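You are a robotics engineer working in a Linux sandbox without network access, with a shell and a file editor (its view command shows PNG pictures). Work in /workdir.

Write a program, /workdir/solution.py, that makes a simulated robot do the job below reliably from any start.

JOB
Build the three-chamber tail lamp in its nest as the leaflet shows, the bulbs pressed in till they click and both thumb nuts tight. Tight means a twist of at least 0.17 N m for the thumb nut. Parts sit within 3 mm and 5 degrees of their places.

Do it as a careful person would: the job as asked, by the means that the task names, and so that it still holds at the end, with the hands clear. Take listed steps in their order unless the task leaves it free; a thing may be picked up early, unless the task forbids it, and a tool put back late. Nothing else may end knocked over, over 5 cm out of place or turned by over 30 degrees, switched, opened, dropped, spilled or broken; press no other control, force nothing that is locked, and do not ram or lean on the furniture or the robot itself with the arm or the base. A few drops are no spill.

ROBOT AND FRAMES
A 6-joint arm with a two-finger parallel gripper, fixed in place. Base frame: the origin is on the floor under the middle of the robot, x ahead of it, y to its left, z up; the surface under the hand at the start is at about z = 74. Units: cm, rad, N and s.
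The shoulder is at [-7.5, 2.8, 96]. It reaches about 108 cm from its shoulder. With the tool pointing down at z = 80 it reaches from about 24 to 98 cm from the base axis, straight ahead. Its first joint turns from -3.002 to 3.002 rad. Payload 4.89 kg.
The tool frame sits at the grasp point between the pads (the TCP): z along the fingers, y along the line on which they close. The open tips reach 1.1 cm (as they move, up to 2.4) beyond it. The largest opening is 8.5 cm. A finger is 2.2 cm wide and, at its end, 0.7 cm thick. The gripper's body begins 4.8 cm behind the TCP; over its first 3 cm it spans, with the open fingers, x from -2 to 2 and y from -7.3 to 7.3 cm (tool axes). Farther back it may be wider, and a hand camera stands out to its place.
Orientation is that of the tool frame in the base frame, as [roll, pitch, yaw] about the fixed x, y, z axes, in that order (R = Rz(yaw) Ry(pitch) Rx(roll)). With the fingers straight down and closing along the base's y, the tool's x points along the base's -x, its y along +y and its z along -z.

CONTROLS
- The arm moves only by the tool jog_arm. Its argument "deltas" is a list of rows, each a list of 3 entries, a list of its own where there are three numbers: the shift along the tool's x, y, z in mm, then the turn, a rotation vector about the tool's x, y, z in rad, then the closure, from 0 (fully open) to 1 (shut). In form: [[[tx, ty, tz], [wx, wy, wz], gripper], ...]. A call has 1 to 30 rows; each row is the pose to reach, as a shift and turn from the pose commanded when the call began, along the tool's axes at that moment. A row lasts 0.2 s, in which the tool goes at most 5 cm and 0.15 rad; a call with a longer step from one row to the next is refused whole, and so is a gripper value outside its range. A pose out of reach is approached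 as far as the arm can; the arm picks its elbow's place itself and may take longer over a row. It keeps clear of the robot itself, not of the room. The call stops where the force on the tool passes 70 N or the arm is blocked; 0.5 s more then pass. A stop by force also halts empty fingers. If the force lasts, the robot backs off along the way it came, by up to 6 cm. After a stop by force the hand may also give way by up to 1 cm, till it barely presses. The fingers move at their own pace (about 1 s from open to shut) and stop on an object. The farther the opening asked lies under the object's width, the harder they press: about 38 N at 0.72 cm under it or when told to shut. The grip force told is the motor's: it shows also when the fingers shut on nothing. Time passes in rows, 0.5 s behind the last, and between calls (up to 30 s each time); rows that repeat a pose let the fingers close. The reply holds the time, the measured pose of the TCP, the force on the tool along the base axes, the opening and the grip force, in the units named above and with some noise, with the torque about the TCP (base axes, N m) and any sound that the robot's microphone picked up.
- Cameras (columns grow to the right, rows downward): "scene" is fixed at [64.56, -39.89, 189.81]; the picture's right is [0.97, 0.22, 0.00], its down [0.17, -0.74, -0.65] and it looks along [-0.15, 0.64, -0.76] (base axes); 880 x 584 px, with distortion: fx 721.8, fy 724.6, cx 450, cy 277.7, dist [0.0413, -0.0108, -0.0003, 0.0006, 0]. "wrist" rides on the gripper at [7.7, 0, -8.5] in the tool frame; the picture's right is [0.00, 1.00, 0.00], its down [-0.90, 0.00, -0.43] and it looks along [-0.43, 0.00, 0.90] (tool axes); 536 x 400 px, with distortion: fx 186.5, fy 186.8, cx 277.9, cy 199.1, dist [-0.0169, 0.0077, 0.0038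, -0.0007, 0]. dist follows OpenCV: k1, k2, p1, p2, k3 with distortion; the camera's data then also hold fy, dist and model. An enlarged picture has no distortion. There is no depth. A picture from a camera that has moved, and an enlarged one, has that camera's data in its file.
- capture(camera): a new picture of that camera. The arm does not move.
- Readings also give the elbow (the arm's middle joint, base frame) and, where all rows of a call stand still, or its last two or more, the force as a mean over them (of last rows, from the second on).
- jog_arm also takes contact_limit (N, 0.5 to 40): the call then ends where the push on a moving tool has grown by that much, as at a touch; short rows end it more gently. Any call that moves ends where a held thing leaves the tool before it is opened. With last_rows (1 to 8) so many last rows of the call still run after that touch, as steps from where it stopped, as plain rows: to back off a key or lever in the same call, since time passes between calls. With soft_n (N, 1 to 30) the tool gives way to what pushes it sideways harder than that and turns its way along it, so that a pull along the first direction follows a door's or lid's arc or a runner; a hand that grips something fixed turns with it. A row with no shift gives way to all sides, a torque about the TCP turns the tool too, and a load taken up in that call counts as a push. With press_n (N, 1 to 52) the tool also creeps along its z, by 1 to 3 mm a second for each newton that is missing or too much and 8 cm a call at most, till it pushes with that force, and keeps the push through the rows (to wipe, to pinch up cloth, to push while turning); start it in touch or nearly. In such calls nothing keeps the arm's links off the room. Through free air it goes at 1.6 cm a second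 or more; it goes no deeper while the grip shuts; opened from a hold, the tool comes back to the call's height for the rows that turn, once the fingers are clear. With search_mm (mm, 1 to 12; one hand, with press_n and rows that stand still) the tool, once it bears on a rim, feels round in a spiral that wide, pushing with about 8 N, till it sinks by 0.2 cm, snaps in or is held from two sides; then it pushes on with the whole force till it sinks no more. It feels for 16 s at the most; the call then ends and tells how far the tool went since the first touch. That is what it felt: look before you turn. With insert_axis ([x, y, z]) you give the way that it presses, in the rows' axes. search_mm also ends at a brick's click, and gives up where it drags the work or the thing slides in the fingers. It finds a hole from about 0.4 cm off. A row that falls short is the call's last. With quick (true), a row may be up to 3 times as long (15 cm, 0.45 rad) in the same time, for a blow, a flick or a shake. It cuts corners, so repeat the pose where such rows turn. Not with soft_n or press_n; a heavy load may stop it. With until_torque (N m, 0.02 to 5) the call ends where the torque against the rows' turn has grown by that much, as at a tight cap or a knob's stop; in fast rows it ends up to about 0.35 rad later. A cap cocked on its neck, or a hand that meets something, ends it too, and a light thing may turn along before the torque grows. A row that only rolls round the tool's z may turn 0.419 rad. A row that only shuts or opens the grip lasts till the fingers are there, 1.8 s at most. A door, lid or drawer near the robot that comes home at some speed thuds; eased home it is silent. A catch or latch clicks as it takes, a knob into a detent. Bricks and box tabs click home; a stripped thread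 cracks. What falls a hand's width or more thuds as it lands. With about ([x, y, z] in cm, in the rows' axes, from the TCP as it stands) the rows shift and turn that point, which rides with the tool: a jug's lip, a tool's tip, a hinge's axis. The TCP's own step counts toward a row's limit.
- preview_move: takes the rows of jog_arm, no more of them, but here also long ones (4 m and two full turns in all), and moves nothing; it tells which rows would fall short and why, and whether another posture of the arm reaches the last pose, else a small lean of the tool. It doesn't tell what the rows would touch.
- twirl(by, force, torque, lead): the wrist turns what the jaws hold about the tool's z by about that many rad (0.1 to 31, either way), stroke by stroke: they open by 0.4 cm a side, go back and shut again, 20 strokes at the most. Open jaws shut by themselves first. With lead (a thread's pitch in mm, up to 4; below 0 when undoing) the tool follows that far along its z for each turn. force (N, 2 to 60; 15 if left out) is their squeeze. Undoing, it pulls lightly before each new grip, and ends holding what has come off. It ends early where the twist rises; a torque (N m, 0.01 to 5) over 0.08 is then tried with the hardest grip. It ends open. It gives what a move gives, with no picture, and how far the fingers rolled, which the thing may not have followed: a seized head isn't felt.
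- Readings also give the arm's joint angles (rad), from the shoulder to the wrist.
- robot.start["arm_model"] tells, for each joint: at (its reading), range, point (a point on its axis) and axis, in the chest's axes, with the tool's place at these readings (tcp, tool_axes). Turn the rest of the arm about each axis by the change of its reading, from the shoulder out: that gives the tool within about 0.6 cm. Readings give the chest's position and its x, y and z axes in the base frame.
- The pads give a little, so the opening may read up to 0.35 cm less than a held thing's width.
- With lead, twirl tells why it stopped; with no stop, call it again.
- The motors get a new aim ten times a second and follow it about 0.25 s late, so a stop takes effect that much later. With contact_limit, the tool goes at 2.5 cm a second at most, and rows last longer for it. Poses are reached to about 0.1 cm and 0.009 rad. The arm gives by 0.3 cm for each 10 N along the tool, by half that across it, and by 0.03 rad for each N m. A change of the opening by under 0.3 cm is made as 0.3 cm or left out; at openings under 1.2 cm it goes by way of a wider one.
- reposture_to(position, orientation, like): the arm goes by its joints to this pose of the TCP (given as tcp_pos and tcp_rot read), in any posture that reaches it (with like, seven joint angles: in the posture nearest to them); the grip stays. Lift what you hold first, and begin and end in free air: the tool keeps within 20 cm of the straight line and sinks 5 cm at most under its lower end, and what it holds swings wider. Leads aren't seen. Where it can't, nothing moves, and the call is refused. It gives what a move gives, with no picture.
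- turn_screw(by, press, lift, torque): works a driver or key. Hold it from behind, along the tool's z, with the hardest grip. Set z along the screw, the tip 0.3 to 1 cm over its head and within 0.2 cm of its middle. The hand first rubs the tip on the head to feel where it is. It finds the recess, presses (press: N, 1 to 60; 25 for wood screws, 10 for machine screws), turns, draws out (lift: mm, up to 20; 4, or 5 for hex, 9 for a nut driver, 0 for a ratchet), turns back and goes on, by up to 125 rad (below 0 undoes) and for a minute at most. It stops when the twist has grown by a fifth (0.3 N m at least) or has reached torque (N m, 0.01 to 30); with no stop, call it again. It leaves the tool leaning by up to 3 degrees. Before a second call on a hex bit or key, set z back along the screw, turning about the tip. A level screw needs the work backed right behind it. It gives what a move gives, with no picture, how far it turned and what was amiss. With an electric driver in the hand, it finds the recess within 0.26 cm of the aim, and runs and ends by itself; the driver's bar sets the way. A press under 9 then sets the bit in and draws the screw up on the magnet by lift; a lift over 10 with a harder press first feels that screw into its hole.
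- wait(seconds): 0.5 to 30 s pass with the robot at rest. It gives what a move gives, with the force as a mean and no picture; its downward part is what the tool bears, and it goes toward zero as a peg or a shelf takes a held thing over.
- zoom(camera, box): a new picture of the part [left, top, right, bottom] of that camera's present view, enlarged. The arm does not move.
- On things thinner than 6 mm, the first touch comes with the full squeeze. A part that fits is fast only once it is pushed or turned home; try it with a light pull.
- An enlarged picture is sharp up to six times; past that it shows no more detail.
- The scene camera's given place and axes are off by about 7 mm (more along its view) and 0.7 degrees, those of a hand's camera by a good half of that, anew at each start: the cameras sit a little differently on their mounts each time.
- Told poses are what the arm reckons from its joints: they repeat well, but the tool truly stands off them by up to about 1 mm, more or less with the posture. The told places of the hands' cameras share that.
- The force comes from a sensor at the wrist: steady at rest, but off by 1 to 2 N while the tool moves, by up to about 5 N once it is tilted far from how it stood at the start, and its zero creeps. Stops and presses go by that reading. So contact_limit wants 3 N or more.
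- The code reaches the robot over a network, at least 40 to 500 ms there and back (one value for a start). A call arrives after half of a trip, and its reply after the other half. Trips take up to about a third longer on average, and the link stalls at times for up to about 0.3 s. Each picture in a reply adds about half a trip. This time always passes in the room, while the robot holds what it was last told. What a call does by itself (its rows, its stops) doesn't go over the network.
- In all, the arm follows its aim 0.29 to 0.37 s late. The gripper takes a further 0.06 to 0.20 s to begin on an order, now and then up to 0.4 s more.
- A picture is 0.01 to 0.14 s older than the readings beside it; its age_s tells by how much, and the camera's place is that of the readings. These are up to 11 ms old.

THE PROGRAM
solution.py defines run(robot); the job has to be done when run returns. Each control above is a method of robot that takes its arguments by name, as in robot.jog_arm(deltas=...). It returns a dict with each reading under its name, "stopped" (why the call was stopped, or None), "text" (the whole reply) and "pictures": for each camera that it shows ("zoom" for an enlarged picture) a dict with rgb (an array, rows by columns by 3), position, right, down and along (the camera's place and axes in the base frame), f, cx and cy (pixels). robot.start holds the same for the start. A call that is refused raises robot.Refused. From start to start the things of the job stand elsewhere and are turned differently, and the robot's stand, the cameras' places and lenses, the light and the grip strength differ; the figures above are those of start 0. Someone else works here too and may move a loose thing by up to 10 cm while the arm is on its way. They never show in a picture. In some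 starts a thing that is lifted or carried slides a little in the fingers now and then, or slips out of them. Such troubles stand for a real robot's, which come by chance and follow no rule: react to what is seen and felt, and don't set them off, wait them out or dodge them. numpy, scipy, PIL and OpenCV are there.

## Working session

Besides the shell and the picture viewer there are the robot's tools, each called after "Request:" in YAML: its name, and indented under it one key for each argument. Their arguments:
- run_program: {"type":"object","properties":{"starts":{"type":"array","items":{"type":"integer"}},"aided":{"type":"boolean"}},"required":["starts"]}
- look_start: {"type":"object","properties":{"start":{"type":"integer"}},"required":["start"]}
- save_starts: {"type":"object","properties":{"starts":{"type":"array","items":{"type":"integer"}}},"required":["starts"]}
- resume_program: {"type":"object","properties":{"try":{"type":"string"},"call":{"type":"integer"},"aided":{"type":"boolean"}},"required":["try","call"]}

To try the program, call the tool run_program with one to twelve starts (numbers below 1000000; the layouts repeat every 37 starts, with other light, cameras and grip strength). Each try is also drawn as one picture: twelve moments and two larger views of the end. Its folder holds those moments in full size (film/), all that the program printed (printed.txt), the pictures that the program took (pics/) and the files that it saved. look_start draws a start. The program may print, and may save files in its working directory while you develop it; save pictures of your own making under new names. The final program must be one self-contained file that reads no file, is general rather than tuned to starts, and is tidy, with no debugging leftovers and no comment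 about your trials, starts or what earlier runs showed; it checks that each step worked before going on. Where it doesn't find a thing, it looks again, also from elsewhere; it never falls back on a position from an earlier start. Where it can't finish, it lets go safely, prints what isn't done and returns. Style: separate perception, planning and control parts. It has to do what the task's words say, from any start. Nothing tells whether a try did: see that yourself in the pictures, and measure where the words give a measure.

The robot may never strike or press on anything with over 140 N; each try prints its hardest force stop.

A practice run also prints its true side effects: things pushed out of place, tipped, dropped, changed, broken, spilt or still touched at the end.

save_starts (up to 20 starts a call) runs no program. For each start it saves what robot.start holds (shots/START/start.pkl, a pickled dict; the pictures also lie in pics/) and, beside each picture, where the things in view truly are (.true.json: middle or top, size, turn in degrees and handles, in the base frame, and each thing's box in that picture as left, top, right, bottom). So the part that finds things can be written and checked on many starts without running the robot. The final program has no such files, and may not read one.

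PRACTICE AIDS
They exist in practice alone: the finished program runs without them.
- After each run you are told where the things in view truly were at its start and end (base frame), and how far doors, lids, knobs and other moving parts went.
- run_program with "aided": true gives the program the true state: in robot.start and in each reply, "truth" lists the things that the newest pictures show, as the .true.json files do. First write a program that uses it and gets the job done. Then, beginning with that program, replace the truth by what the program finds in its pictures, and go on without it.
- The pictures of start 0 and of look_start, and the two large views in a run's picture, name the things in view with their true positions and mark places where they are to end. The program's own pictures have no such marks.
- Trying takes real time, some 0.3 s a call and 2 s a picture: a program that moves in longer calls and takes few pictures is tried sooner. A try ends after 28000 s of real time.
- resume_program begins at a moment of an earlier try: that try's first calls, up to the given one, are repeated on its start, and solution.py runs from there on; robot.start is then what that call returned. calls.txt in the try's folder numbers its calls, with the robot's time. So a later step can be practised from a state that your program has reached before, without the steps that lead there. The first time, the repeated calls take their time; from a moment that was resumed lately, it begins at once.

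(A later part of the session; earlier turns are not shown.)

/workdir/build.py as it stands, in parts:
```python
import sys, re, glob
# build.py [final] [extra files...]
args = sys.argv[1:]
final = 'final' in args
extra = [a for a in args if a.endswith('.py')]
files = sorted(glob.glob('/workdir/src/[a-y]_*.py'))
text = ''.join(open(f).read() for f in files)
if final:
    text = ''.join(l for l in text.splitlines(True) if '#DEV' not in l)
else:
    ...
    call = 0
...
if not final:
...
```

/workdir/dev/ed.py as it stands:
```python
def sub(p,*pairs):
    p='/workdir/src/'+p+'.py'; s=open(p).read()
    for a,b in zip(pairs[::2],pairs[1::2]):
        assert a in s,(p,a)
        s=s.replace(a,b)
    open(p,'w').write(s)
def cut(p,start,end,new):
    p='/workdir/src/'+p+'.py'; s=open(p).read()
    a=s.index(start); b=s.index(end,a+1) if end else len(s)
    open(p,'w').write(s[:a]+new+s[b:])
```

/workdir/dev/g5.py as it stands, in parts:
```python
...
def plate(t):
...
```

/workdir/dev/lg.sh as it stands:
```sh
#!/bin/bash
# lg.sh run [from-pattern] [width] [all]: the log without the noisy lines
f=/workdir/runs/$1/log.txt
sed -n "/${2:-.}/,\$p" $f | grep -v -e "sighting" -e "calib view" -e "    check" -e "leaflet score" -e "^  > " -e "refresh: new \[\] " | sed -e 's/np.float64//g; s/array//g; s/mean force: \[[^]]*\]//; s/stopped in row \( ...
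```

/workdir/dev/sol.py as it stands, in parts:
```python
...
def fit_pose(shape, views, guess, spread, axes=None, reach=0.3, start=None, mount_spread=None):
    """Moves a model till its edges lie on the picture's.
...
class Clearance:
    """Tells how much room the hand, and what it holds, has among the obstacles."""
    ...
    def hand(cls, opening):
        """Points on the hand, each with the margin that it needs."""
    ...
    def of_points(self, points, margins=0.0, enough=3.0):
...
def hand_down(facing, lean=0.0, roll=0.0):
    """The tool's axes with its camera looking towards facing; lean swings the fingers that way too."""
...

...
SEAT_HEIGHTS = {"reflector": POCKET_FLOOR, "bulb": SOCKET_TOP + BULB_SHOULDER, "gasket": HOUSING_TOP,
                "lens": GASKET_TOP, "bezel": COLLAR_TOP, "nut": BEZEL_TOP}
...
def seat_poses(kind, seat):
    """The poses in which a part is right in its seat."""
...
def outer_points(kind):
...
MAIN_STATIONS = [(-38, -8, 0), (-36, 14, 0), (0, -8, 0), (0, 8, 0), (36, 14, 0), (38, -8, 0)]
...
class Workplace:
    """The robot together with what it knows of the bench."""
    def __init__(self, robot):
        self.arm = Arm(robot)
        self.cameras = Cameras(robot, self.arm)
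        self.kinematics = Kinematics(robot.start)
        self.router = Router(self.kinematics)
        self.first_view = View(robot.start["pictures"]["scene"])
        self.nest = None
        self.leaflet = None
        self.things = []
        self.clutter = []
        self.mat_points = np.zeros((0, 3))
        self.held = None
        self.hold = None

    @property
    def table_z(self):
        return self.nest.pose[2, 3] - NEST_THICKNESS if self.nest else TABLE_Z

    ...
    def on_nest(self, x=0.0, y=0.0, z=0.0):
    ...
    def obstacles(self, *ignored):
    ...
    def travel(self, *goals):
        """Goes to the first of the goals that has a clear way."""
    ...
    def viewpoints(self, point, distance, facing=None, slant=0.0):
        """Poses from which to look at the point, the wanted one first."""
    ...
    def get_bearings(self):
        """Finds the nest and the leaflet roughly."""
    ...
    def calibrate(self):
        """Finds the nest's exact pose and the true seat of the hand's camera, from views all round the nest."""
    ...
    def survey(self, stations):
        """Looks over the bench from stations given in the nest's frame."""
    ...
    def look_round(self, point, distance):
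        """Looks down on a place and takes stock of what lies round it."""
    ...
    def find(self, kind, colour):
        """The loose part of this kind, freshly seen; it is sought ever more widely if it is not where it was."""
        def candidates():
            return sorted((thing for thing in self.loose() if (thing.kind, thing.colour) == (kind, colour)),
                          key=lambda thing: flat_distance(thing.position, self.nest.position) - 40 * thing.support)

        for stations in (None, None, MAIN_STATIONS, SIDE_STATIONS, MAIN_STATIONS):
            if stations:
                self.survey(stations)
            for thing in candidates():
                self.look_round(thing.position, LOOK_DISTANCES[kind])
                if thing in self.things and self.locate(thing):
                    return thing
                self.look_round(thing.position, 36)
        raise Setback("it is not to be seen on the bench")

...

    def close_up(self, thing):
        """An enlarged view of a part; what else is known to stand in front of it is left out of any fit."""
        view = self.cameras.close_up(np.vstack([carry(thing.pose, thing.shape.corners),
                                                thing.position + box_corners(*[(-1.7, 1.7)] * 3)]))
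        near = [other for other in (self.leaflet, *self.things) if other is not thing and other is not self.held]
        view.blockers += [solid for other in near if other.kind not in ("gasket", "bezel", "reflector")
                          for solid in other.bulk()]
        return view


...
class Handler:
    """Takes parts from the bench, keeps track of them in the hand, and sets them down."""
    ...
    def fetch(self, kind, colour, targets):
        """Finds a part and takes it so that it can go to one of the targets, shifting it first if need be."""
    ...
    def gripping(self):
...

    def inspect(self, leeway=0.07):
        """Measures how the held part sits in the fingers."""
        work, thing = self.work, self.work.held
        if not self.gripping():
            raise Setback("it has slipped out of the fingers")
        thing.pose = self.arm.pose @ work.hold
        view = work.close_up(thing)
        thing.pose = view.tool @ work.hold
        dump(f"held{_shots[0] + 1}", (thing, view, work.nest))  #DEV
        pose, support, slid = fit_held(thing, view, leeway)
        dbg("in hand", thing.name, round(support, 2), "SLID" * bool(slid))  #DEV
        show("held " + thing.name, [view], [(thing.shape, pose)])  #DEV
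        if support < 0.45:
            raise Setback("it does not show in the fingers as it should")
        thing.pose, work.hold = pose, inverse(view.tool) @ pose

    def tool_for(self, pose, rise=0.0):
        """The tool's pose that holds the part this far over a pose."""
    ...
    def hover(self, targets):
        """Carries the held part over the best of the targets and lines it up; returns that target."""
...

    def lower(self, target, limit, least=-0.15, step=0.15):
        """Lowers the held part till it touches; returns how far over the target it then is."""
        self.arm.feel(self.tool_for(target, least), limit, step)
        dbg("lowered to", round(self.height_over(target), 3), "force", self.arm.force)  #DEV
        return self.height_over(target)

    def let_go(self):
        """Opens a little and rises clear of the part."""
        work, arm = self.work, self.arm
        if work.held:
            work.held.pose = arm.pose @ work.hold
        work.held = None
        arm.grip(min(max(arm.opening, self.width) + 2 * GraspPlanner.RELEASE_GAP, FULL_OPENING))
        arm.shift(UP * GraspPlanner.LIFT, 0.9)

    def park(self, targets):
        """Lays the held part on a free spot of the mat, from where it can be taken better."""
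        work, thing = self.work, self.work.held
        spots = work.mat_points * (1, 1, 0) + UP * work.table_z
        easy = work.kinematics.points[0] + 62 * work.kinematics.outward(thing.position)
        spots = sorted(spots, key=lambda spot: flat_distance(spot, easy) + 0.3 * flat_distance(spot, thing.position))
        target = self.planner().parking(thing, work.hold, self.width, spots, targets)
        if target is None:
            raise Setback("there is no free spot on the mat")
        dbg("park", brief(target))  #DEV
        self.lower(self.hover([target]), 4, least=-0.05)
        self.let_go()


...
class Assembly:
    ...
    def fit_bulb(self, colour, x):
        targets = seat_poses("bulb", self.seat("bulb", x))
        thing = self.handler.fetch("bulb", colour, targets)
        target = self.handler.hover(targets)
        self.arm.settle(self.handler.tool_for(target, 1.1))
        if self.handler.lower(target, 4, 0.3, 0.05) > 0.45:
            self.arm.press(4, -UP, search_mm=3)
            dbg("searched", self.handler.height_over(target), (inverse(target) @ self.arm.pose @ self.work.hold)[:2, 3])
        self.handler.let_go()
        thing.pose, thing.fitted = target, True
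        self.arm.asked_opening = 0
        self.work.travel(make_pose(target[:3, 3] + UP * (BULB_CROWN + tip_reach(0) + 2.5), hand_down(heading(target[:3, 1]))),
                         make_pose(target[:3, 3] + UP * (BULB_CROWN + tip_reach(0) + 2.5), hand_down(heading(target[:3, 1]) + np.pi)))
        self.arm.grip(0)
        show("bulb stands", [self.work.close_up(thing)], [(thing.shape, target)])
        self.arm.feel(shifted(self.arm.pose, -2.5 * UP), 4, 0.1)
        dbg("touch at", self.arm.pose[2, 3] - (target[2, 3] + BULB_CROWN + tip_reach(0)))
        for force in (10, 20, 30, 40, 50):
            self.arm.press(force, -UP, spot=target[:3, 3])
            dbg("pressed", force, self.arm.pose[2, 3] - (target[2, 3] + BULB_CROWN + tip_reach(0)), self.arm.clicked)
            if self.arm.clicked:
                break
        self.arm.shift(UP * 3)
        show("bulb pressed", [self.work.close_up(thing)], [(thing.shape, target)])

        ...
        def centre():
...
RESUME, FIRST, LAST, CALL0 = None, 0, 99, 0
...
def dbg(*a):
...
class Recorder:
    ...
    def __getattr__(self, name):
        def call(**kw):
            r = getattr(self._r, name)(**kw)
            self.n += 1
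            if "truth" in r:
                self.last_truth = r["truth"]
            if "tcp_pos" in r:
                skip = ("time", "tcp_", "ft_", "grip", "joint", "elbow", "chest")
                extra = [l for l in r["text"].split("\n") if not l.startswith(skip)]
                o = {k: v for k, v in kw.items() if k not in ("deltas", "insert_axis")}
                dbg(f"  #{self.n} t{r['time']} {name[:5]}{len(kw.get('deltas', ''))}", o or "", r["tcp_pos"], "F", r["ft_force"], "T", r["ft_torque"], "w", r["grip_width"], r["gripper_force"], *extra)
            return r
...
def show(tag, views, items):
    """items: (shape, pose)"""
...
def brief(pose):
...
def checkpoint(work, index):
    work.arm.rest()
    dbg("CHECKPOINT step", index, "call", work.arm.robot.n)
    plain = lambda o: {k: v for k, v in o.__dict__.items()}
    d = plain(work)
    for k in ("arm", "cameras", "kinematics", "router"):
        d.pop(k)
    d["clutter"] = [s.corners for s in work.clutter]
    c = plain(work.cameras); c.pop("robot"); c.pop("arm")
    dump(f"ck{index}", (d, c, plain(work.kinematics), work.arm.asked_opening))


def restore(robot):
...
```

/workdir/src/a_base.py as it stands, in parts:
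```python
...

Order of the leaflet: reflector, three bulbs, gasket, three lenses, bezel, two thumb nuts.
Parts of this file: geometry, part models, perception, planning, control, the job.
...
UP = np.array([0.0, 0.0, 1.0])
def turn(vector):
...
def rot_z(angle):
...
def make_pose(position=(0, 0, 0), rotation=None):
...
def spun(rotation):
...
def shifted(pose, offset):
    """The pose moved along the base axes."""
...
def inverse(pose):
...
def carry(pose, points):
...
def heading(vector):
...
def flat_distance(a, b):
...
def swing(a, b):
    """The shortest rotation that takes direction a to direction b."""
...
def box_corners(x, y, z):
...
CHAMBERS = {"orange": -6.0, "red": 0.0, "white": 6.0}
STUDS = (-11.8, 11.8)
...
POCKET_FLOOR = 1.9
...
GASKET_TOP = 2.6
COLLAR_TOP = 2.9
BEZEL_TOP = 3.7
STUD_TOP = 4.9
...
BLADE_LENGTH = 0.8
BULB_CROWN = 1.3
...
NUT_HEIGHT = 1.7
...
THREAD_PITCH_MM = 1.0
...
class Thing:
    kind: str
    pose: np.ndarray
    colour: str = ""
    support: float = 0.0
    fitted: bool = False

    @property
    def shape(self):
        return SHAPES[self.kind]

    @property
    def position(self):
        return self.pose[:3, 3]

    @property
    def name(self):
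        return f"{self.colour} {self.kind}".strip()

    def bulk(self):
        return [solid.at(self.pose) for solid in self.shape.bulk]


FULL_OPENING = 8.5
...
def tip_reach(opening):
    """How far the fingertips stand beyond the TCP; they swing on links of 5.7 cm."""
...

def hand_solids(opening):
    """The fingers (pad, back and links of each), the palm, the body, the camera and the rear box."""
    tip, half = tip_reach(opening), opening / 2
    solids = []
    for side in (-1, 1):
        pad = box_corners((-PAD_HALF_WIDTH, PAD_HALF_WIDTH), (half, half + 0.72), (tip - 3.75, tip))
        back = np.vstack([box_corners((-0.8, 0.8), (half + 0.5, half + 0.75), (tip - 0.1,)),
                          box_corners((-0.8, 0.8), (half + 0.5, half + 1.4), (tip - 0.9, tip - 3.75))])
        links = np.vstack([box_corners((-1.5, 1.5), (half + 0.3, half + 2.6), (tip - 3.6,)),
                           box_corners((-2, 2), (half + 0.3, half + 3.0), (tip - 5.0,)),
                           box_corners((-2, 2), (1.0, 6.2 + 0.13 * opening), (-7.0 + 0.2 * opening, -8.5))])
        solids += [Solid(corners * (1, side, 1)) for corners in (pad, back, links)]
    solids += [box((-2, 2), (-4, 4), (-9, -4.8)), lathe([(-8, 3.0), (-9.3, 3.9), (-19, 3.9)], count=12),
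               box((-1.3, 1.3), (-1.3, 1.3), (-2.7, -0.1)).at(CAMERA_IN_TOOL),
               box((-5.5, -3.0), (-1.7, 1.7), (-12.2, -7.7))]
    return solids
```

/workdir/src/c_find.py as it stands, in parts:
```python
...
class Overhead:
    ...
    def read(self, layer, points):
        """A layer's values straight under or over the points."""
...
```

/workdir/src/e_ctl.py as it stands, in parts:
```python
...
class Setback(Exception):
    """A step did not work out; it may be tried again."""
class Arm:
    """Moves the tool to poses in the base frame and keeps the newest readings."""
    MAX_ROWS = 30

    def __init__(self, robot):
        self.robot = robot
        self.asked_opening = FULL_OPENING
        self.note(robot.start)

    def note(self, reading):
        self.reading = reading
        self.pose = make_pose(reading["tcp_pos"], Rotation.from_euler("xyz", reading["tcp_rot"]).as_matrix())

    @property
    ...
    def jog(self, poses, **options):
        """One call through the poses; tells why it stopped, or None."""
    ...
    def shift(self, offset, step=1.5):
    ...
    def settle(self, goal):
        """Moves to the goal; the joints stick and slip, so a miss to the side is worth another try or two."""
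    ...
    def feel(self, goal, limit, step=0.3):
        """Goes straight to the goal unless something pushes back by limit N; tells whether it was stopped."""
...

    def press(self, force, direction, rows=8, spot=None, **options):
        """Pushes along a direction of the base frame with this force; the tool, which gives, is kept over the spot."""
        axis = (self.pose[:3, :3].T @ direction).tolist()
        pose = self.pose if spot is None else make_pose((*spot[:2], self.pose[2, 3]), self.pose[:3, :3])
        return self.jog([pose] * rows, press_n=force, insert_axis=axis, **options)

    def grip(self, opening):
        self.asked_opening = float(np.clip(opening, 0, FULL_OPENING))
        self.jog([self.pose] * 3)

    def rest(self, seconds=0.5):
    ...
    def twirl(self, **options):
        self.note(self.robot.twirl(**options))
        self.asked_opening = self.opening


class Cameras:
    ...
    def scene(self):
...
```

```bash
cd /workdir; cat > src/h_build.py <<'EOF'
# ======================================================================================
# The job: the lamp, step by step
# ======================================================================================

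@dataclass
class Step:
    """One part of the leaflet, with its place along the nest."""
    kind: str
    colour: str = ""
    x: float = 0.0
    part: Thing = None

    @property
    def name(self):
        return f"{self.colour} {self.kind} at {self.x:+.0f} cm".strip()


def leaflet_steps():
    return [Step("reflector"),
            *[Step("bulb", "orange" if colour == "orange" else "clear", x) for colour, x in CHAMBERS.items()],
            Step("gasket"),
            *[Step("lens", colour, x) for colour, x in CHAMBERS.items()],
            Step("bezel"),
            *[Step("nut", "", x) for x in STUDS]]


class Assembly:
    """Brings each part to its seat, makes it fast there and checks that it is."""
    ATTEMPTS = 8
    TWIST = 0.26
    # Where the fingertips press on the long parts, and how high these points lie over the nest's plate.
    PRESS_POINTS = {"reflector": (7.9, POCKET_FLOOR + 1.6), "gasket": (9.55, GASKET_TOP), "bezel": (9.9, BEZEL_TOP)}

    def __init__(self, work):
        self.work, self.arm = work, work.arm
        self.handler = Handler(work)

    def seat(self, step):
        return self.work.on_nest(step.x, 0, SEAT_HEIGHTS[step.kind])

    def do(self, step):
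        """Tries a step till it is done; tells whether it is."""
        for attempt in range(self.ATTEMPTS):
            try:
                if step.part is None:
                    self.place(step, afresh=attempt % 2 == 0)
                {"bulb": self.snap_in, "nut": self.tighten}.get(step.kind, self.bed_down)(step)
                return True
            except Setback as setback:
                print(f"{step.name}: {setback}")
                dbg("SETBACK", step.name, setback)  #DEV
                self.handler.recover()
        return False

    def place(self, step, afresh):
        """Sets the part in its seat and lets go. With afresh, a part that is still held is first taken anew."""
        handler = self.handler
        targets = seat_poses(step.kind, self.seat(step))
        if afresh and self.work.held:
            handler.put_aside()
        part = self.work.held or handler.fetch(step.kind, step.colour, targets)
        target = handler.hover(targets)
        {"bulb": self.insert_bulb, "gasket": self.insert_gasket, "bezel": self.insert_bezel,
         "nut": self.insert_nut}.get(step.kind, self.insert_loose_fit)(target)
        handler.let_go()
        part.pose, part.fitted, step.part = target, True, part
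        self.work.nest.kind = "nest"

    def insert_loose_fit(self, target):
        self.handler.ease_down(target, -0.15, 0.15)

    def insert_bezel(self, target):
        self.handler.ease_down(target, STUD_TOP - COLLAR_TOP - 0.4, 0.15, step=0.1)
        self.handler.ease_down(target, -0.15, 0.3)

    def insert_gasket(self, target):
        """The gasket fits tightly round the reflector's cups."""
        self.handler.ease_down(target, 0.9, 0.35)
        for force in (12, 20):
            self.handler.press(target, force)
        self.arm.unload()

    def insert_bulb(self, target):
        """The slanted fingers have to stay over the cup, so the bulb slides the last bit by itself."""
        self.arm.settle(self.handler.tool_for(target, BLADE_LENGTH + 0.3))
        self.handler.ease_down(target, 0.3, 0.15, step=0.05)

    def insert_nut(self, target):
        """The nut's neck goes over the stud before the thread begins."""
        self.arm.settle(self.handler.tool_for(target, STUD_TOP - BEZEL_TOP + 0.3))
        self.handler.ease_down(target, 0.55, 0.3, step=0.05)

    def reject(self, step, why):
        """The part is not in its seat after all: it has to be sought and taken again."""
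        self.work.lose(step.part)
        step.part = None
        raise Setback(why)

    def touch(self, point, deepest=0.6):
        """Sets the shut fingertips down on a point; returns how far over it they meet something."""
        arm = self.arm
        along = heading(self.work.nest.pose[:3, 0])
        poses = [make_pose(point + UP * SHUT_REACH, hand_down(along + quarter * np.pi / 2)) for quarter in range(4)]
        poses.sort(key=lambda pose: -np.trace(pose[:3, :3].T @ arm.pose[:3, :3]))
        arm.asked_opening = 0
        over = self.work.travel(*[shifted(pose, UP * 3.5) for pose in poses])
        arm.grip(0)
        arm.settle(shifted(over, -UP * 0.5))
        arm.feel(shifted(over, -UP * (3.5 + deepest)), 4, 0.1)
        dbg("touch at", round(self.height_over(point), 3))  #DEV
        return self.height_over(point)

    def height_over(self, point):
        return float(self.arm.pose[2, 3] - SHUT_REACH - point[2])

    def push(self, point, forces, done):
        """Presses ever harder on what the fingertips touch till done() holds, then lifts them."""
        for force in forces:
            if done():
                break
            self.arm.press(force, point)
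            dbg("pressed", force, round(self.height_over(point), 3), self.arm.clicks)  #DEV
        self.arm.unload()
        self.arm.shift(UP * 3)

    def tamp(self, kind):
        """Presses down both ends of a long part, by turns, till they are found down; tells whether they are."""
        x, z = self.PRESS_POINTS[kind]
        forces = (12, 22, 32, 42, 52) if kind == "gasket" else (6, 12)
        ends_down = 0
        for side in (-1, 1) * 4:
            point = self.work.on_nest(side * x, 0, z)[:3, 3]
            down = self.touch(point) < 0.13
            self.push(point, forces, lambda: self.height_over(point) < 0.08 and self.arm.force[2] > 5)
            ends_down = ends_down + 1 if down else 0
            if ends_down == 2:
                return True
        return False

    def bed_down(self, step):
        """Makes sure that a part lies flat in its seat."""
        if step.kind == "gasket" and self.work.sits(step.part, 0.9):
            self.tamp(step.kind)
        if not self.work.sits(step.part, 0.2):
            self.reject(step, "it does not lie in its seat")

    def snap_in(self, step):
        """Presses the bulb that stands in its socket till it clicks."""
        crown = step.part.position + UP * BULB_CROWN
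        clicks = self.arm.clicks
        for _ in range(2):
            if not -0.25 < self.touch(crown) < 0.5:
                self.arm.shift(UP * 3)
                break
            self.push(crown, (12, 22, 32, 42, 52), lambda: self.arm.clicks > clicks)
            if self.arm.clicks > clicks:
                self.work.watch_nest()
                return
        self.reject(step, "it did not click into its socket")

    def tighten(self, step):
        """Runs the nut down till the twist holds. The hand wanders as it twirls, so it is centred for each turn."""
        arm = self.arm
        top = step.part.position + UP * NUT_HEIGHT
        if not -0.25 < self.touch(top) < 1.0:
            arm.shift(UP * 3)
            self.reject(step, "it is not on its stud")
        arm.shift(UP * 1)
        grip = make_pose(step.part.position + UP * (0.5 + tip_reach(2.3)), swing(arm.pose[:3, 2], -UP) @ arm.pose[:3, :3])
        arm.grip(3.3)
        for _ in range(14):
            arm.settle(grip)
            arm.twirl(by=2 * np.pi, force=15, torque=self.TWIST, lead=THREAD_PITCH_MM)
            dbg("twirled", arm.pose[:3, 3] - grip[:3, 3], arm.pose[:3, 2])  #DEV
            arm.grip(3.3)
            if "twist" in (arm.reading["stopped"] or "") or "twist" in arm.twirl_stop:
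                break
        else:
            raise Setback("it does not come tight")
        dbg("NUT tight call", arm.robot.n)  #DEV
        arm.settle(grip)  #DEV
        arm.grip(0)  #DEV
        for _ in range(10):  #DEV
            arm.jog([arm.pose @ spun(rot_z(0.01))] * 3)  #DEV
            dbg("twist", arm.reading["ft_torque"], heading(arm.pose[:3, 0]))  #DEV
            if abs(arm.reading["ft_torque"][2]) > 0.3: break  #DEV
        arm.grip(3.3)  #DEV
        arm.shift(UP * 3)
        height = self.touch(top)
        arm.shift(UP * 3)
        if height > 0.2:
            raise Setback("it has come tight over its seat")
        self.work.watch_nest()


def prepare(robot):
    work = Workplace(robot)
    work.get_bearings()
    work.calibrate()
    work.survey(MAIN_STATIONS)
    work.watch_nest()
    return work


def run(robot):
    work = restore(robot) if RESUME else prepare(robot)
    job = Assembly(work)
    for index, step in enumerate(leaflet_steps()):
        if FIRST <= index <= LAST:
            checkpoint(work, index)
            if not job.do(step):
                break
    checkpoint(work, LAST + 1)
    work.cameras.scene()
EOF
python3 - <<'EOF'
import sys; sys.path.insert(0,'dev')
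from ed import *
sub('a_base','''def hand_solids(opening):''','''SHUT_REACH = tip_reach(0) - 0.09


def hand_solids(opening):''')
sub('e_ctl','''        self.asked_opening = FULL_OPENING
        self.note(robot.start)
''','''        self.asked_opening = FULL_OPENING
        self.clicks = 0
        self.note(robot.start)
''','''        self.reading = reading
''','''        self.reading = reading
        self.clicks += any(sound in reading["text"].partition("heard")[2] for sound in ("snap", "click"))
''','''    @property
    def clicked(self):
        return any(sound in self.reading["text"].partition("heard")[2] for sound in ("snap", "click"))

''','','''    MAX_ROWS = 30
''','''    MAX_ROWS = 30
    GIVE = 0.035
''','''        self.asked_opening = self.opening
''','''        self.asked_opening = self.opening
        self.twirl_stop = self.reading["stopped"] or ""
''')
cut('e_ctl','    def press(self','    def grip(','''    def press(self, force, spot=None, **options):
        """Pushes down with this force; the tool, which gives sideways under load, is kept over the spot."""
        pose = self.pose if spot is None else make_pose((*spot[:2], self.pose[2, 3]), self.pose[:3, :3])
        return self.jog([pose] * 8, press_n=force, insert_axis=(-self.pose[2, :3]).tolist(), **options)

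    def unload(self):
        """Takes back the push that a press has left."""
        for _ in range(3):
            if self.force[2] > 4:
                self.jog([shifted(self.pose, UP * self.GIVE * self.force[2])] * 2)

''')
sub('g_handle','''    def inspect(self, leeway=0.07):
        """Measures how the held part sits in the fingers."""
        work, thing = self.work, self.work.held
        if not self.gripping():
            raise Setback("it has slipped out of the fingers")
''','''    def check_grip(self):
        if not self.gripping():
            raise Setback("it has slipped out of the fingers")

    def inspect(self, leeway=0.07):
        """Measures how the held part sits in the fingers."""
        work, thing = self.work, self.work.held
        self.check_grip()
''','''        self.lower(self.hover([target]), 4, least=-0.05)
        self.let_go()
''','''        self.lower(self.hover([target]), -0.05)
        self.let_go()

    def put_aside(self):
        """Sets the held part down by feel on the nearest free spot of the mat, however it sits in the fingers."""
        work, arm, thing = self.work, self.arm, self.work.held
        here = arm.pose @ work.hold
        room = Clearance(work.obstacles(), -np.inf)
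        outline = carry(here, outer_points(thing.kind)) - here[:3, 3]
        lowest = min(outline[:, 2].min(), carry(arm.pose, Clearance.hand(arm.opening)[:, :3])[:, 2].min() - here[2, 3])
        spots = work.mat_points * (1, 1, 0) + UP * (work.table_z - lowest)
        spots = sorted(spots, key=lambda spot: flat_distance(spot, here[:3, 3]))
        goals = (shifted(arm.pose, spot - here[:3, 3]) for spot in spots if room.of_points(spot + outline) > 2.5)
        goals = [shifted(goal, UP * 3) for goal in itertools.islice(goals, 40)]
        arm.feel(shifted(work.travel(*goals), -UP * 3), 4, 0.15)
        self.let_go()
        work.lose(thing)

    def recover(self):
        """After a setback: rises clear of everything, and notes where a part that is gone was last held."""
        work, arm = self.work, self.arm
        if work.held and not self.gripping():
            work.held.pose = arm.pose @ work.hold
            work.lose(work.held)
            work.held = None
        arm.unload()
        rise = work.table_z + 13 - arm.pose[2, 3]
        if rise > 0:
            arm.feel(shifted(arm.pose, UP * rise), 15)
''')
cut('g_handle','    def lower(','    def let_go(','''    def lower(self, target, height, step=0.15):
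        """Lowers the held part to a height over the target, or till it touches; returns the height reached."""
        self.arm.feel(self.tool_for(target, height), 4, step)
        self.check_grip()
        dbg("lowered to", round(self.height_over(target), 3), "force", self.arm.force, self.arm.reading["ft_torque"])  #DEV
        return self.height_over(target)

    def ease_down(self, target, height, slack, step=0.15):
        """Lowers the held part into its seat; where it meets a rim over height + slack, it feels round for the way."""
        if self.lower(target, height, step) > height + slack:
            self.arm.press(4, search_mm=3)
            self.check_grip()
            dbg("searched", round(self.height_over(target), 3), (inverse(target) @ self.arm.pose @ self.work.hold)[:2, 3])  #DEV
            if self.height_over(target) > height + slack:
                raise Setback("it does not go into its seat")

    def press(self, target, force):
        self.arm.press(force, self.tool_for(target)[:3, 3])
        dbg("pressed", force, round(self.height_over(target), 3))  #DEV

''')
sub('f_job','''        self.held = None
        self.hold = None
''','''        self.held = None
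        self.hold = None
        self.lost = []
        self.watch_poses = []
        self.nest_views = []
''','''    def close_up(self, thing):''','''    def lose(self, thing):
        """Strikes a part off the list; it lies somewhere near its last pose."""
        thing.fitted = False
        if thing in self.things:
            self.things.remove(thing)
        self.lost.append(thing)

    def look_over(self, centre, poses=()):
        """Three views of a place from left, right and above, by the given poses if any."""
        self.arm.asked_opening = FULL_OPENING
        views = []
        for index, (x, slant) in enumerate(((-12, 0.5), (0, 0.0), (12, 0.5))):
            options = self.viewpoints(carry(centre, (x, 0, 0)), 28, heading(centre[:3, 1]), slant)
            self.travel(*poses[index:index + 1], *options)
            views.append(self.cameras.close_up(carry(centre, box_corners((-19, 19), (-8, 8), (0,)))))
        return views

    def watch_nest(self):
        """Takes the views of the nest by which a part that falls on it can later be told from the rest."""
        self.nest_views = self.look_over(self.on_nest(0, 0, 2), [view.tool for view in self.nest_views])

    def sits(self, part, tolerance):
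        """Whether the views of the nest show the part at its pose."""
        views = self.look_over(self.on_nest(0, 0, 2), [view.tool for view in self.nest_views])
        pose, support = fit_pose(part.shape, views, part.pose, (0.3, 0.3, 0.5, 0.05, 0.05, 0.05), reach=0.2 + tolerance)
        error = np.abs(carry(inverse(part.pose) @ pose, part.shape.corners) - part.shape.corners).max()
        dbg("sits", part.name, brief(inverse(part.pose) @ pose), round(support, 2), round(error, 2))  #DEV
        show("sits", views, [(part.shape, pose)])  #DEV
        if support > 0.5 and error < tolerance:
            self.nest_views = views
        return support > 0.5 and error < tolerance

    def close_up(self, thing):''',
'''        for stations in (None, None, MAIN''','''        for thing in [thing for thing in self.lost if (thing.kind, thing.colour) == (kind, colour)]:
            self.lost.remove(thing)
            self.look_round(np.r_[thing.position[:2], self.table_z], 32)
        for stations in (None, None, MAIN''')
EOF
python3 build.py
```

```text
2093 lines
```

Request:
run_program:
  starts: [2]

```text
start 2: the program ran to its end; ended at 1057 s after 729 calls; force stops 0; side effects: none; picture: runs/019_start2/film.png
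truly, at the start (base frame, cm): triple reflector middle [24.0, 55.7, 74.8], turned 93.0 degrees; lamp gasket middle [23.1, 76.6, 75.6], turned 47.0 degrees; lamp bezel middle [58.6, 37.9, 75.8], turned 52.0 degrees; orange lens middle [89.1, 28.9, 75.8], turned 40.0 degrees; red lens middle [78.2, 13.2, 75.8], turned -52.0 degrees; white lens middle [65.4, 30.0, 75.8], turned 149.0 degrees; orange wedge bulb middle [42.2, 67.7, 75.0], turned 118.0 degrees; clear wedge bulb middle [35.7, 77.9, 75.0], turned -61.0 degrees; clear wedge bulb middle [32.5, 66.4, 75.0], turned 119.0 degrees; thumb nut middle [39.5, 37.9, 74.8], turned -172.0 degrees; thumb nut middle [67.0, 19.3, 74.8], turned 89.0 degrees; yellow parts rest middle [23.1, 76.6, 74.7], turned -43.0 degrees; bulb rack middle [18.0, 83.8, 75.0], turned -45.0 degrees
truly, at the end (base frame, cm): triple reflector middle [45.2, 52.4, 77.7], turned -45.0 degrees; lamp gasket middle [45.2, 52.4, 77.7], turned -45.0 degrees; lamp bezel middle [58.6, 37.9, 75.8], turned 52.0 degrees; orange lens middle [89.1, 28.9, 75.8], turned 40.0 degrees; red lens middle [78.2, 13.2, 75.8], turned -52.0 degrees; white lens middle [65.4, 30.0, 75.8], turned 149.0 degrees; orange wedge bulb middle [41.0, 56.6, 78.7], turned -45.0 degrees; clear wedge bulb middle [49.5, 48.1, 78.7], turned 135.0 degrees; clear wedge bulb middle [45.2, 52.4, 78.7], turned -44.0 degrees; thumb nut middle [39.5, 37.9, 74.8], turned -172.0 degrees; thumb nut middle [67.0, 19.3, 74.8], turned 89.0 degrees; blue parts rest middle [58.6, 37.9, 74.7], turned -38.0 degrees; leaflet middle [71.4, 64.3, 87.3], turned -54.0 degrees; lamp housing middle [45.2, 52.4, 77.5], turned -45.0 degrees
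gasket at +0 cm: it does not lie in its seat
gasket at +0 cm: it is not to be seen on the bench
gasket at +0 cm: it is not to be seen on the bench
gasket at +0 cm: it is not to be seen on the bench
gasket at +0 cm: it is not to be seen on the bench
gasket at +0 cm: it is not to be seen on the bench
gasket at +0 cm: it is not to be seen on the bench
gasket at +0 cm: it is not to be seen on the bench
```

```bash
cd /workdir; cat > dev/sm.sh <<'EOF'
#!/bin/bash
# sm.sh RUN...: one line per step
for r in "$@"; do echo "== $r"; grep -h -e "^lowered" -e "^pressed" -e "^searched" -e "^touch" -e "^sits" -e CHECKP -e SETBACK -e "^park" -e SLID -e "^stray" -e "stopped: the" -e "^twist" -e Error /workdir/runs/$r/log.txt | python3 -c "
import sys,re
s=sys.stdin.read()
s=re.sub(r' force \[.*','',s); s=re.sub(r'park .*','park',s); s=re.sub(r' *#\d+ .*fingers rolled: (\S+) .*stopped: (.{0,22}).*',r'twirl \1 \2',s)
s=re.sub(r'(\d\.\d\d)\d+',r'\1',s); s=re.sub(r' +',' ',s); s=re.sub(r'pressed (\d+) (\S+)( \d+)?',r'p\1:\2',s); s=s.replace('lowered to','L').replace('touch at','T')
s=re.sub(r'sits (.*?) \[(.*?)\] z\[.*?\] h\S+',r'sits[\2]',s)
print(s.replace('\n',' | ').replace('CHECKPOINT step','\n').replace(' call ','@'))"; done
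EOF
chmod +x dev/sm.sh; dev/sm.sh 019_start2; dev/lg.sh 019_start2 "CHECKPOINT step 4" 200 all | sed -n '/lowered/,/SETBACK/p' | cut -c1-150 | head -60
```

```text
== 019_start2

 0@38 | L 0.06 | searched -0.03 [-0.05 -0.08 ] | sits[-0.07 -0.05 0.12] 0.81 0.17 | 
 1@63 | park | L -0.02 | L 0.33 | T 0.14 | p12:0.05 | p22:-0.01 | 
 2@125 | L 0.60 | searched 0.17 [ 0.08 -0.02] | T 0.13 | p12:0.09 | p22:0.04 | p32:-0.02 | 
 3@168 | park | L 0.02 | L 0.38 | T 0.14 | p12:0.11 | p22:0.07 | p32:-0.03 | 
 4@228 | L 1.24 | p12:1.13 | p20:0.33 | sits[0.03 0.04 0.61] 0.78 0.98 | sits[0.01 0.03 0.37] 0.78 0.77 | SETBACK gasket at +0 cm it does not lie in its seat | SETBACK gasket at +0 cm it is not to be seen on the bench | SETBACK gasket at +0 cm it is not to be seen on the bench | SETBACK gasket at +0 cm it is not to be seen on the bench | SETBACK gasket at +0 cm it is not to be seen on the bench | SETBACK gasket at +0 cm it is not to be seen on the bench | SETBACK gasket at +0 cm it is not to be seen on the bench | SETBACK gasket at +0 cm it is not to be seen on the bench | 
 100@728 | 
lowered to 1.244 force [0.7 0.4 0.5] [-0.02, 0.13, 0.05]
 #246 t464.7 jog_a8 {'press_n': 12} [45.31, 52.41, 80.22] F [-1.1, -0.6, 9.1] T [-0.11, 0.16, 0.08] w 5.6 17.0 
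pressed 12 1.134
 #247 t467.0 jog_a8 {'press_n': 20} [45.28, 52.32, 79.42] F [-3.2, -2.1, 18.4] T [-0.21, 0.06, -0.01] w 5.6 16.9 
pressed 20 0.334
 #248 t468.2 jog_a2 [45.26, 52.31, 79.42] F [1.4, 1.0, 5.0] T [-0.15, -0.05, 0.02] w 5.6 16.9
 #249 t469.3 jog_a2 [45.26, 52.31, 79.42] F [-0.1, 0.6, 3.5] T [-0.11, -0.07, 0.01] w 5.6 16.7
 #250 t470.9 jog_a3 [45.27, 52.32, 79.33] F [0.4, 0.0, 0.7] T [0.01, 0.06, 0.01] w 6.33 0.1 
 #251 t472.8 jog_a6 [45.3, 52.24, 83.86] F [0.5, 0.9, 0.2] T [-0.14, 0.07, 0.01] w 6.33 0.0
 #252 t476.6 jog_a15 [34.95, 58.48, 96.19] F [1.3, 0.5, 0.5] T [-0.05, 0.19, 0.02] w 8.51 0.0
 #254 t478.9 jog_a7 [49.54, 56.53, 95.82] F [-0.9, 0.8, 0.0] T [-0.13, -0.13, 0.01] w 8.51 0.0
 #256 t481.2 jog_a7 [51.35, 41.82, 96.51] F [0.8, 0.6, 0.5] T [-0.09, 0.15, 0.02] w 8.51 0.1
sits gasket [0.039 0.045 0.612] z[ 0.013 -0.074 0.997] h-0.19 0.78 0.98
 #258 t483.9 jog_a9 [34.96, 58.54, 95.93] F [0.6, 0.5, 0.5] T [-0.06, 0.12, 0.03] w 8.51 0.0
 #260 t486.2 jog_a7 [49.55, 56.51, 95.83] F [0.4, 0.3, 0.2] T [-0.05, 0.03, 0.01] w 8.51 0.0
 #262 t488.5 jog_a7 [51.4, 41.84, 96.51] F [0.5, 0.9, 0.5] T [-0.12, 0.09, -0.01] w 8.51 0.1
sits gasket [0.012 0.036 0.372] z[0.028 0.016 0.999] h-0.22 0.78 0.77
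SETBACK gasket at +0 cm it does not lie in its seat
```

```bash
cd /workdir; python3 - <<'EOF'
import sys; sys.path.insert(0,'dev')
from ed import *
cut('h_build','    def tamp(','    def snap_in(','''    def tamp(self, kind):
        """Presses down both ends of a long part, by turns, till both are found down."""
        x, z = self.PRESS_POINTS[kind]
        forces = (12, 22, 32, 42, 52) if kind == "gasket" else (6, 12)
        ends_down = 0
        for side in (-1, 1) * 4:
            point = self.work.on_nest(side * x, 0, z)[:3, 3]
            height = self.touch(point)
            self.push(point, forces if height < 2.5 else (), lambda: self.height_over(point) < 0.1 < self.arm.force[2] - 5)
            ends_down = ends_down + 1 if height < 0.15 else 0
            if ends_down == 2:
                break

    def bed_down(self, step):
        """Makes sure that a part lies flat in its seat."""
        if step.kind != "gasket" and self.work.sits(step.part):
            return
        if step.kind in self.PRESS_POINTS:
            self.tamp(step.kind)
        if not self.work.sits(step.part):
            self.reject(step, "it does not lie in its seat")

''')
cut('f_job','    def sits(','    def close_up(','''    def sits(self, part):
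        """Whether the views of the nest show the part at its pose."""
        views = self.look_over(self.on_nest(0, 0, 2), [view.tool for view in self.nest_views])
        pose, support = fit_pose(part.shape, views, part.pose, (0.2, 0.2, 0.2, 0.005, 0.02, 0.02), reach=0.3)
        error = np.abs(carry(inverse(part.pose) @ pose, part.shape.corners) - part.shape.corners).max()
        dbg("sits", part.name, brief(inverse(part.pose) @ pose), round(support, 2), round(error, 2))  #DEV
        show("sits", views, [(part.shape, pose)])  #DEV
        if support > 0.55 and error < 0.25:
            self.nest_views = views
        return views is self.nest_views

''')
EOF
python3 build.py resume=019_start2 first=4
```

```text
resume 019_start2 call 228
2094 lines
```

Request:
resume_program:
  try: "019_start2"
  call: 228

```text
start 2: the program ran to its end; ended at 1089 s after 517 calls; force stops 0; side effects: none; picture: runs/020_start2/film.png
truly, at the start (base frame, cm): triple reflector middle [24.0, 55.7, 74.8], turned 93.0 degrees; lamp gasket middle [23.1, 76.6, 75.6], turned 47.0 degrees; lamp bezel middle [58.6, 37.9, 75.8], turned 52.0 degrees; orange lens middle [89.1, 28.9, 75.8], turned 40.0 degrees; red lens middle [78.2, 13.2, 75.8], turned -52.0 degrees; white lens middle [65.4, 30.0, 75.8], turned 149.0 degrees; orange wedge bulb middle [42.2, 67.7, 75.0], turned 118.0 degrees; clear wedge bulb middle [35.7, 77.9, 75.0], turned -61.0 degrees; clear wedge bulb middle [32.5, 66.4, 75.0], turned 119.0 degrees; thumb nut middle [39.5, 37.9, 74.8], turned -172.0 degrees; thumb nut middle [67.0, 19.3, 74.8], turned 89.0 degrees; yellow parts rest middle [23.1, 76.6, 74.7], turned -43.0 degrees; bulb rack middle [18.0, 83.8, 75.0], turned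 -45.0 degrees
truly, at the end (base frame, cm): triple reflector middle [45.2, 52.2, 77.7], turned -45.0 degrees; lamp gasket middle [45.2, 52.3, 77.7], turned -45.0 degrees; lamp bezel middle [58.6, 37.9, 75.8], turned 52.0 degrees; orange lens middle [89.1, 28.9, 75.8], turned 40.0 degrees; red lens middle [78.2, 13.2, 75.8], turned -52.0 degrees; white lens middle [65.4, 30.0, 75.8], turned 149.0 degrees; orange wedge bulb middle [41.0, 56.5, 78.7], turned -45.0 degrees; clear wedge bulb middle [49.5, 48.0, 78.7], turned 135.0 degrees; clear wedge bulb middle [45.2, 52.3, 78.7], turned -44.0 degrees; thumb nut middle [39.5, 37.9, 74.8], turned -172.0 degrees; thumb nut middle [67.0, 19.3, 74.8], turned 89.0 degrees; blue parts rest middle [58.6, 37.9, 74.7], turned -38.0 degrees; leaflet middle [71.4, 64.3, 87.3], turned -54.0 degrees; lamp housing middle [45.2, 52.3, 77.5], turned -45.0 degrees
gasket at +0 cm: it does not lie in its seat
gasket at +0 cm: it is not to be seen on the bench
gasket at +0 cm: it is not to be seen on the bench
gasket at +0 cm: it is not to be seen on the bench
gasket at +0 cm: it is not to be seen on the bench
gasket at +0 cm: it is not to be seen on the bench
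gasket at +0 cm: it is not to be seen on the bench
gasket at +0 cm: it is not to be seen on the bench
```

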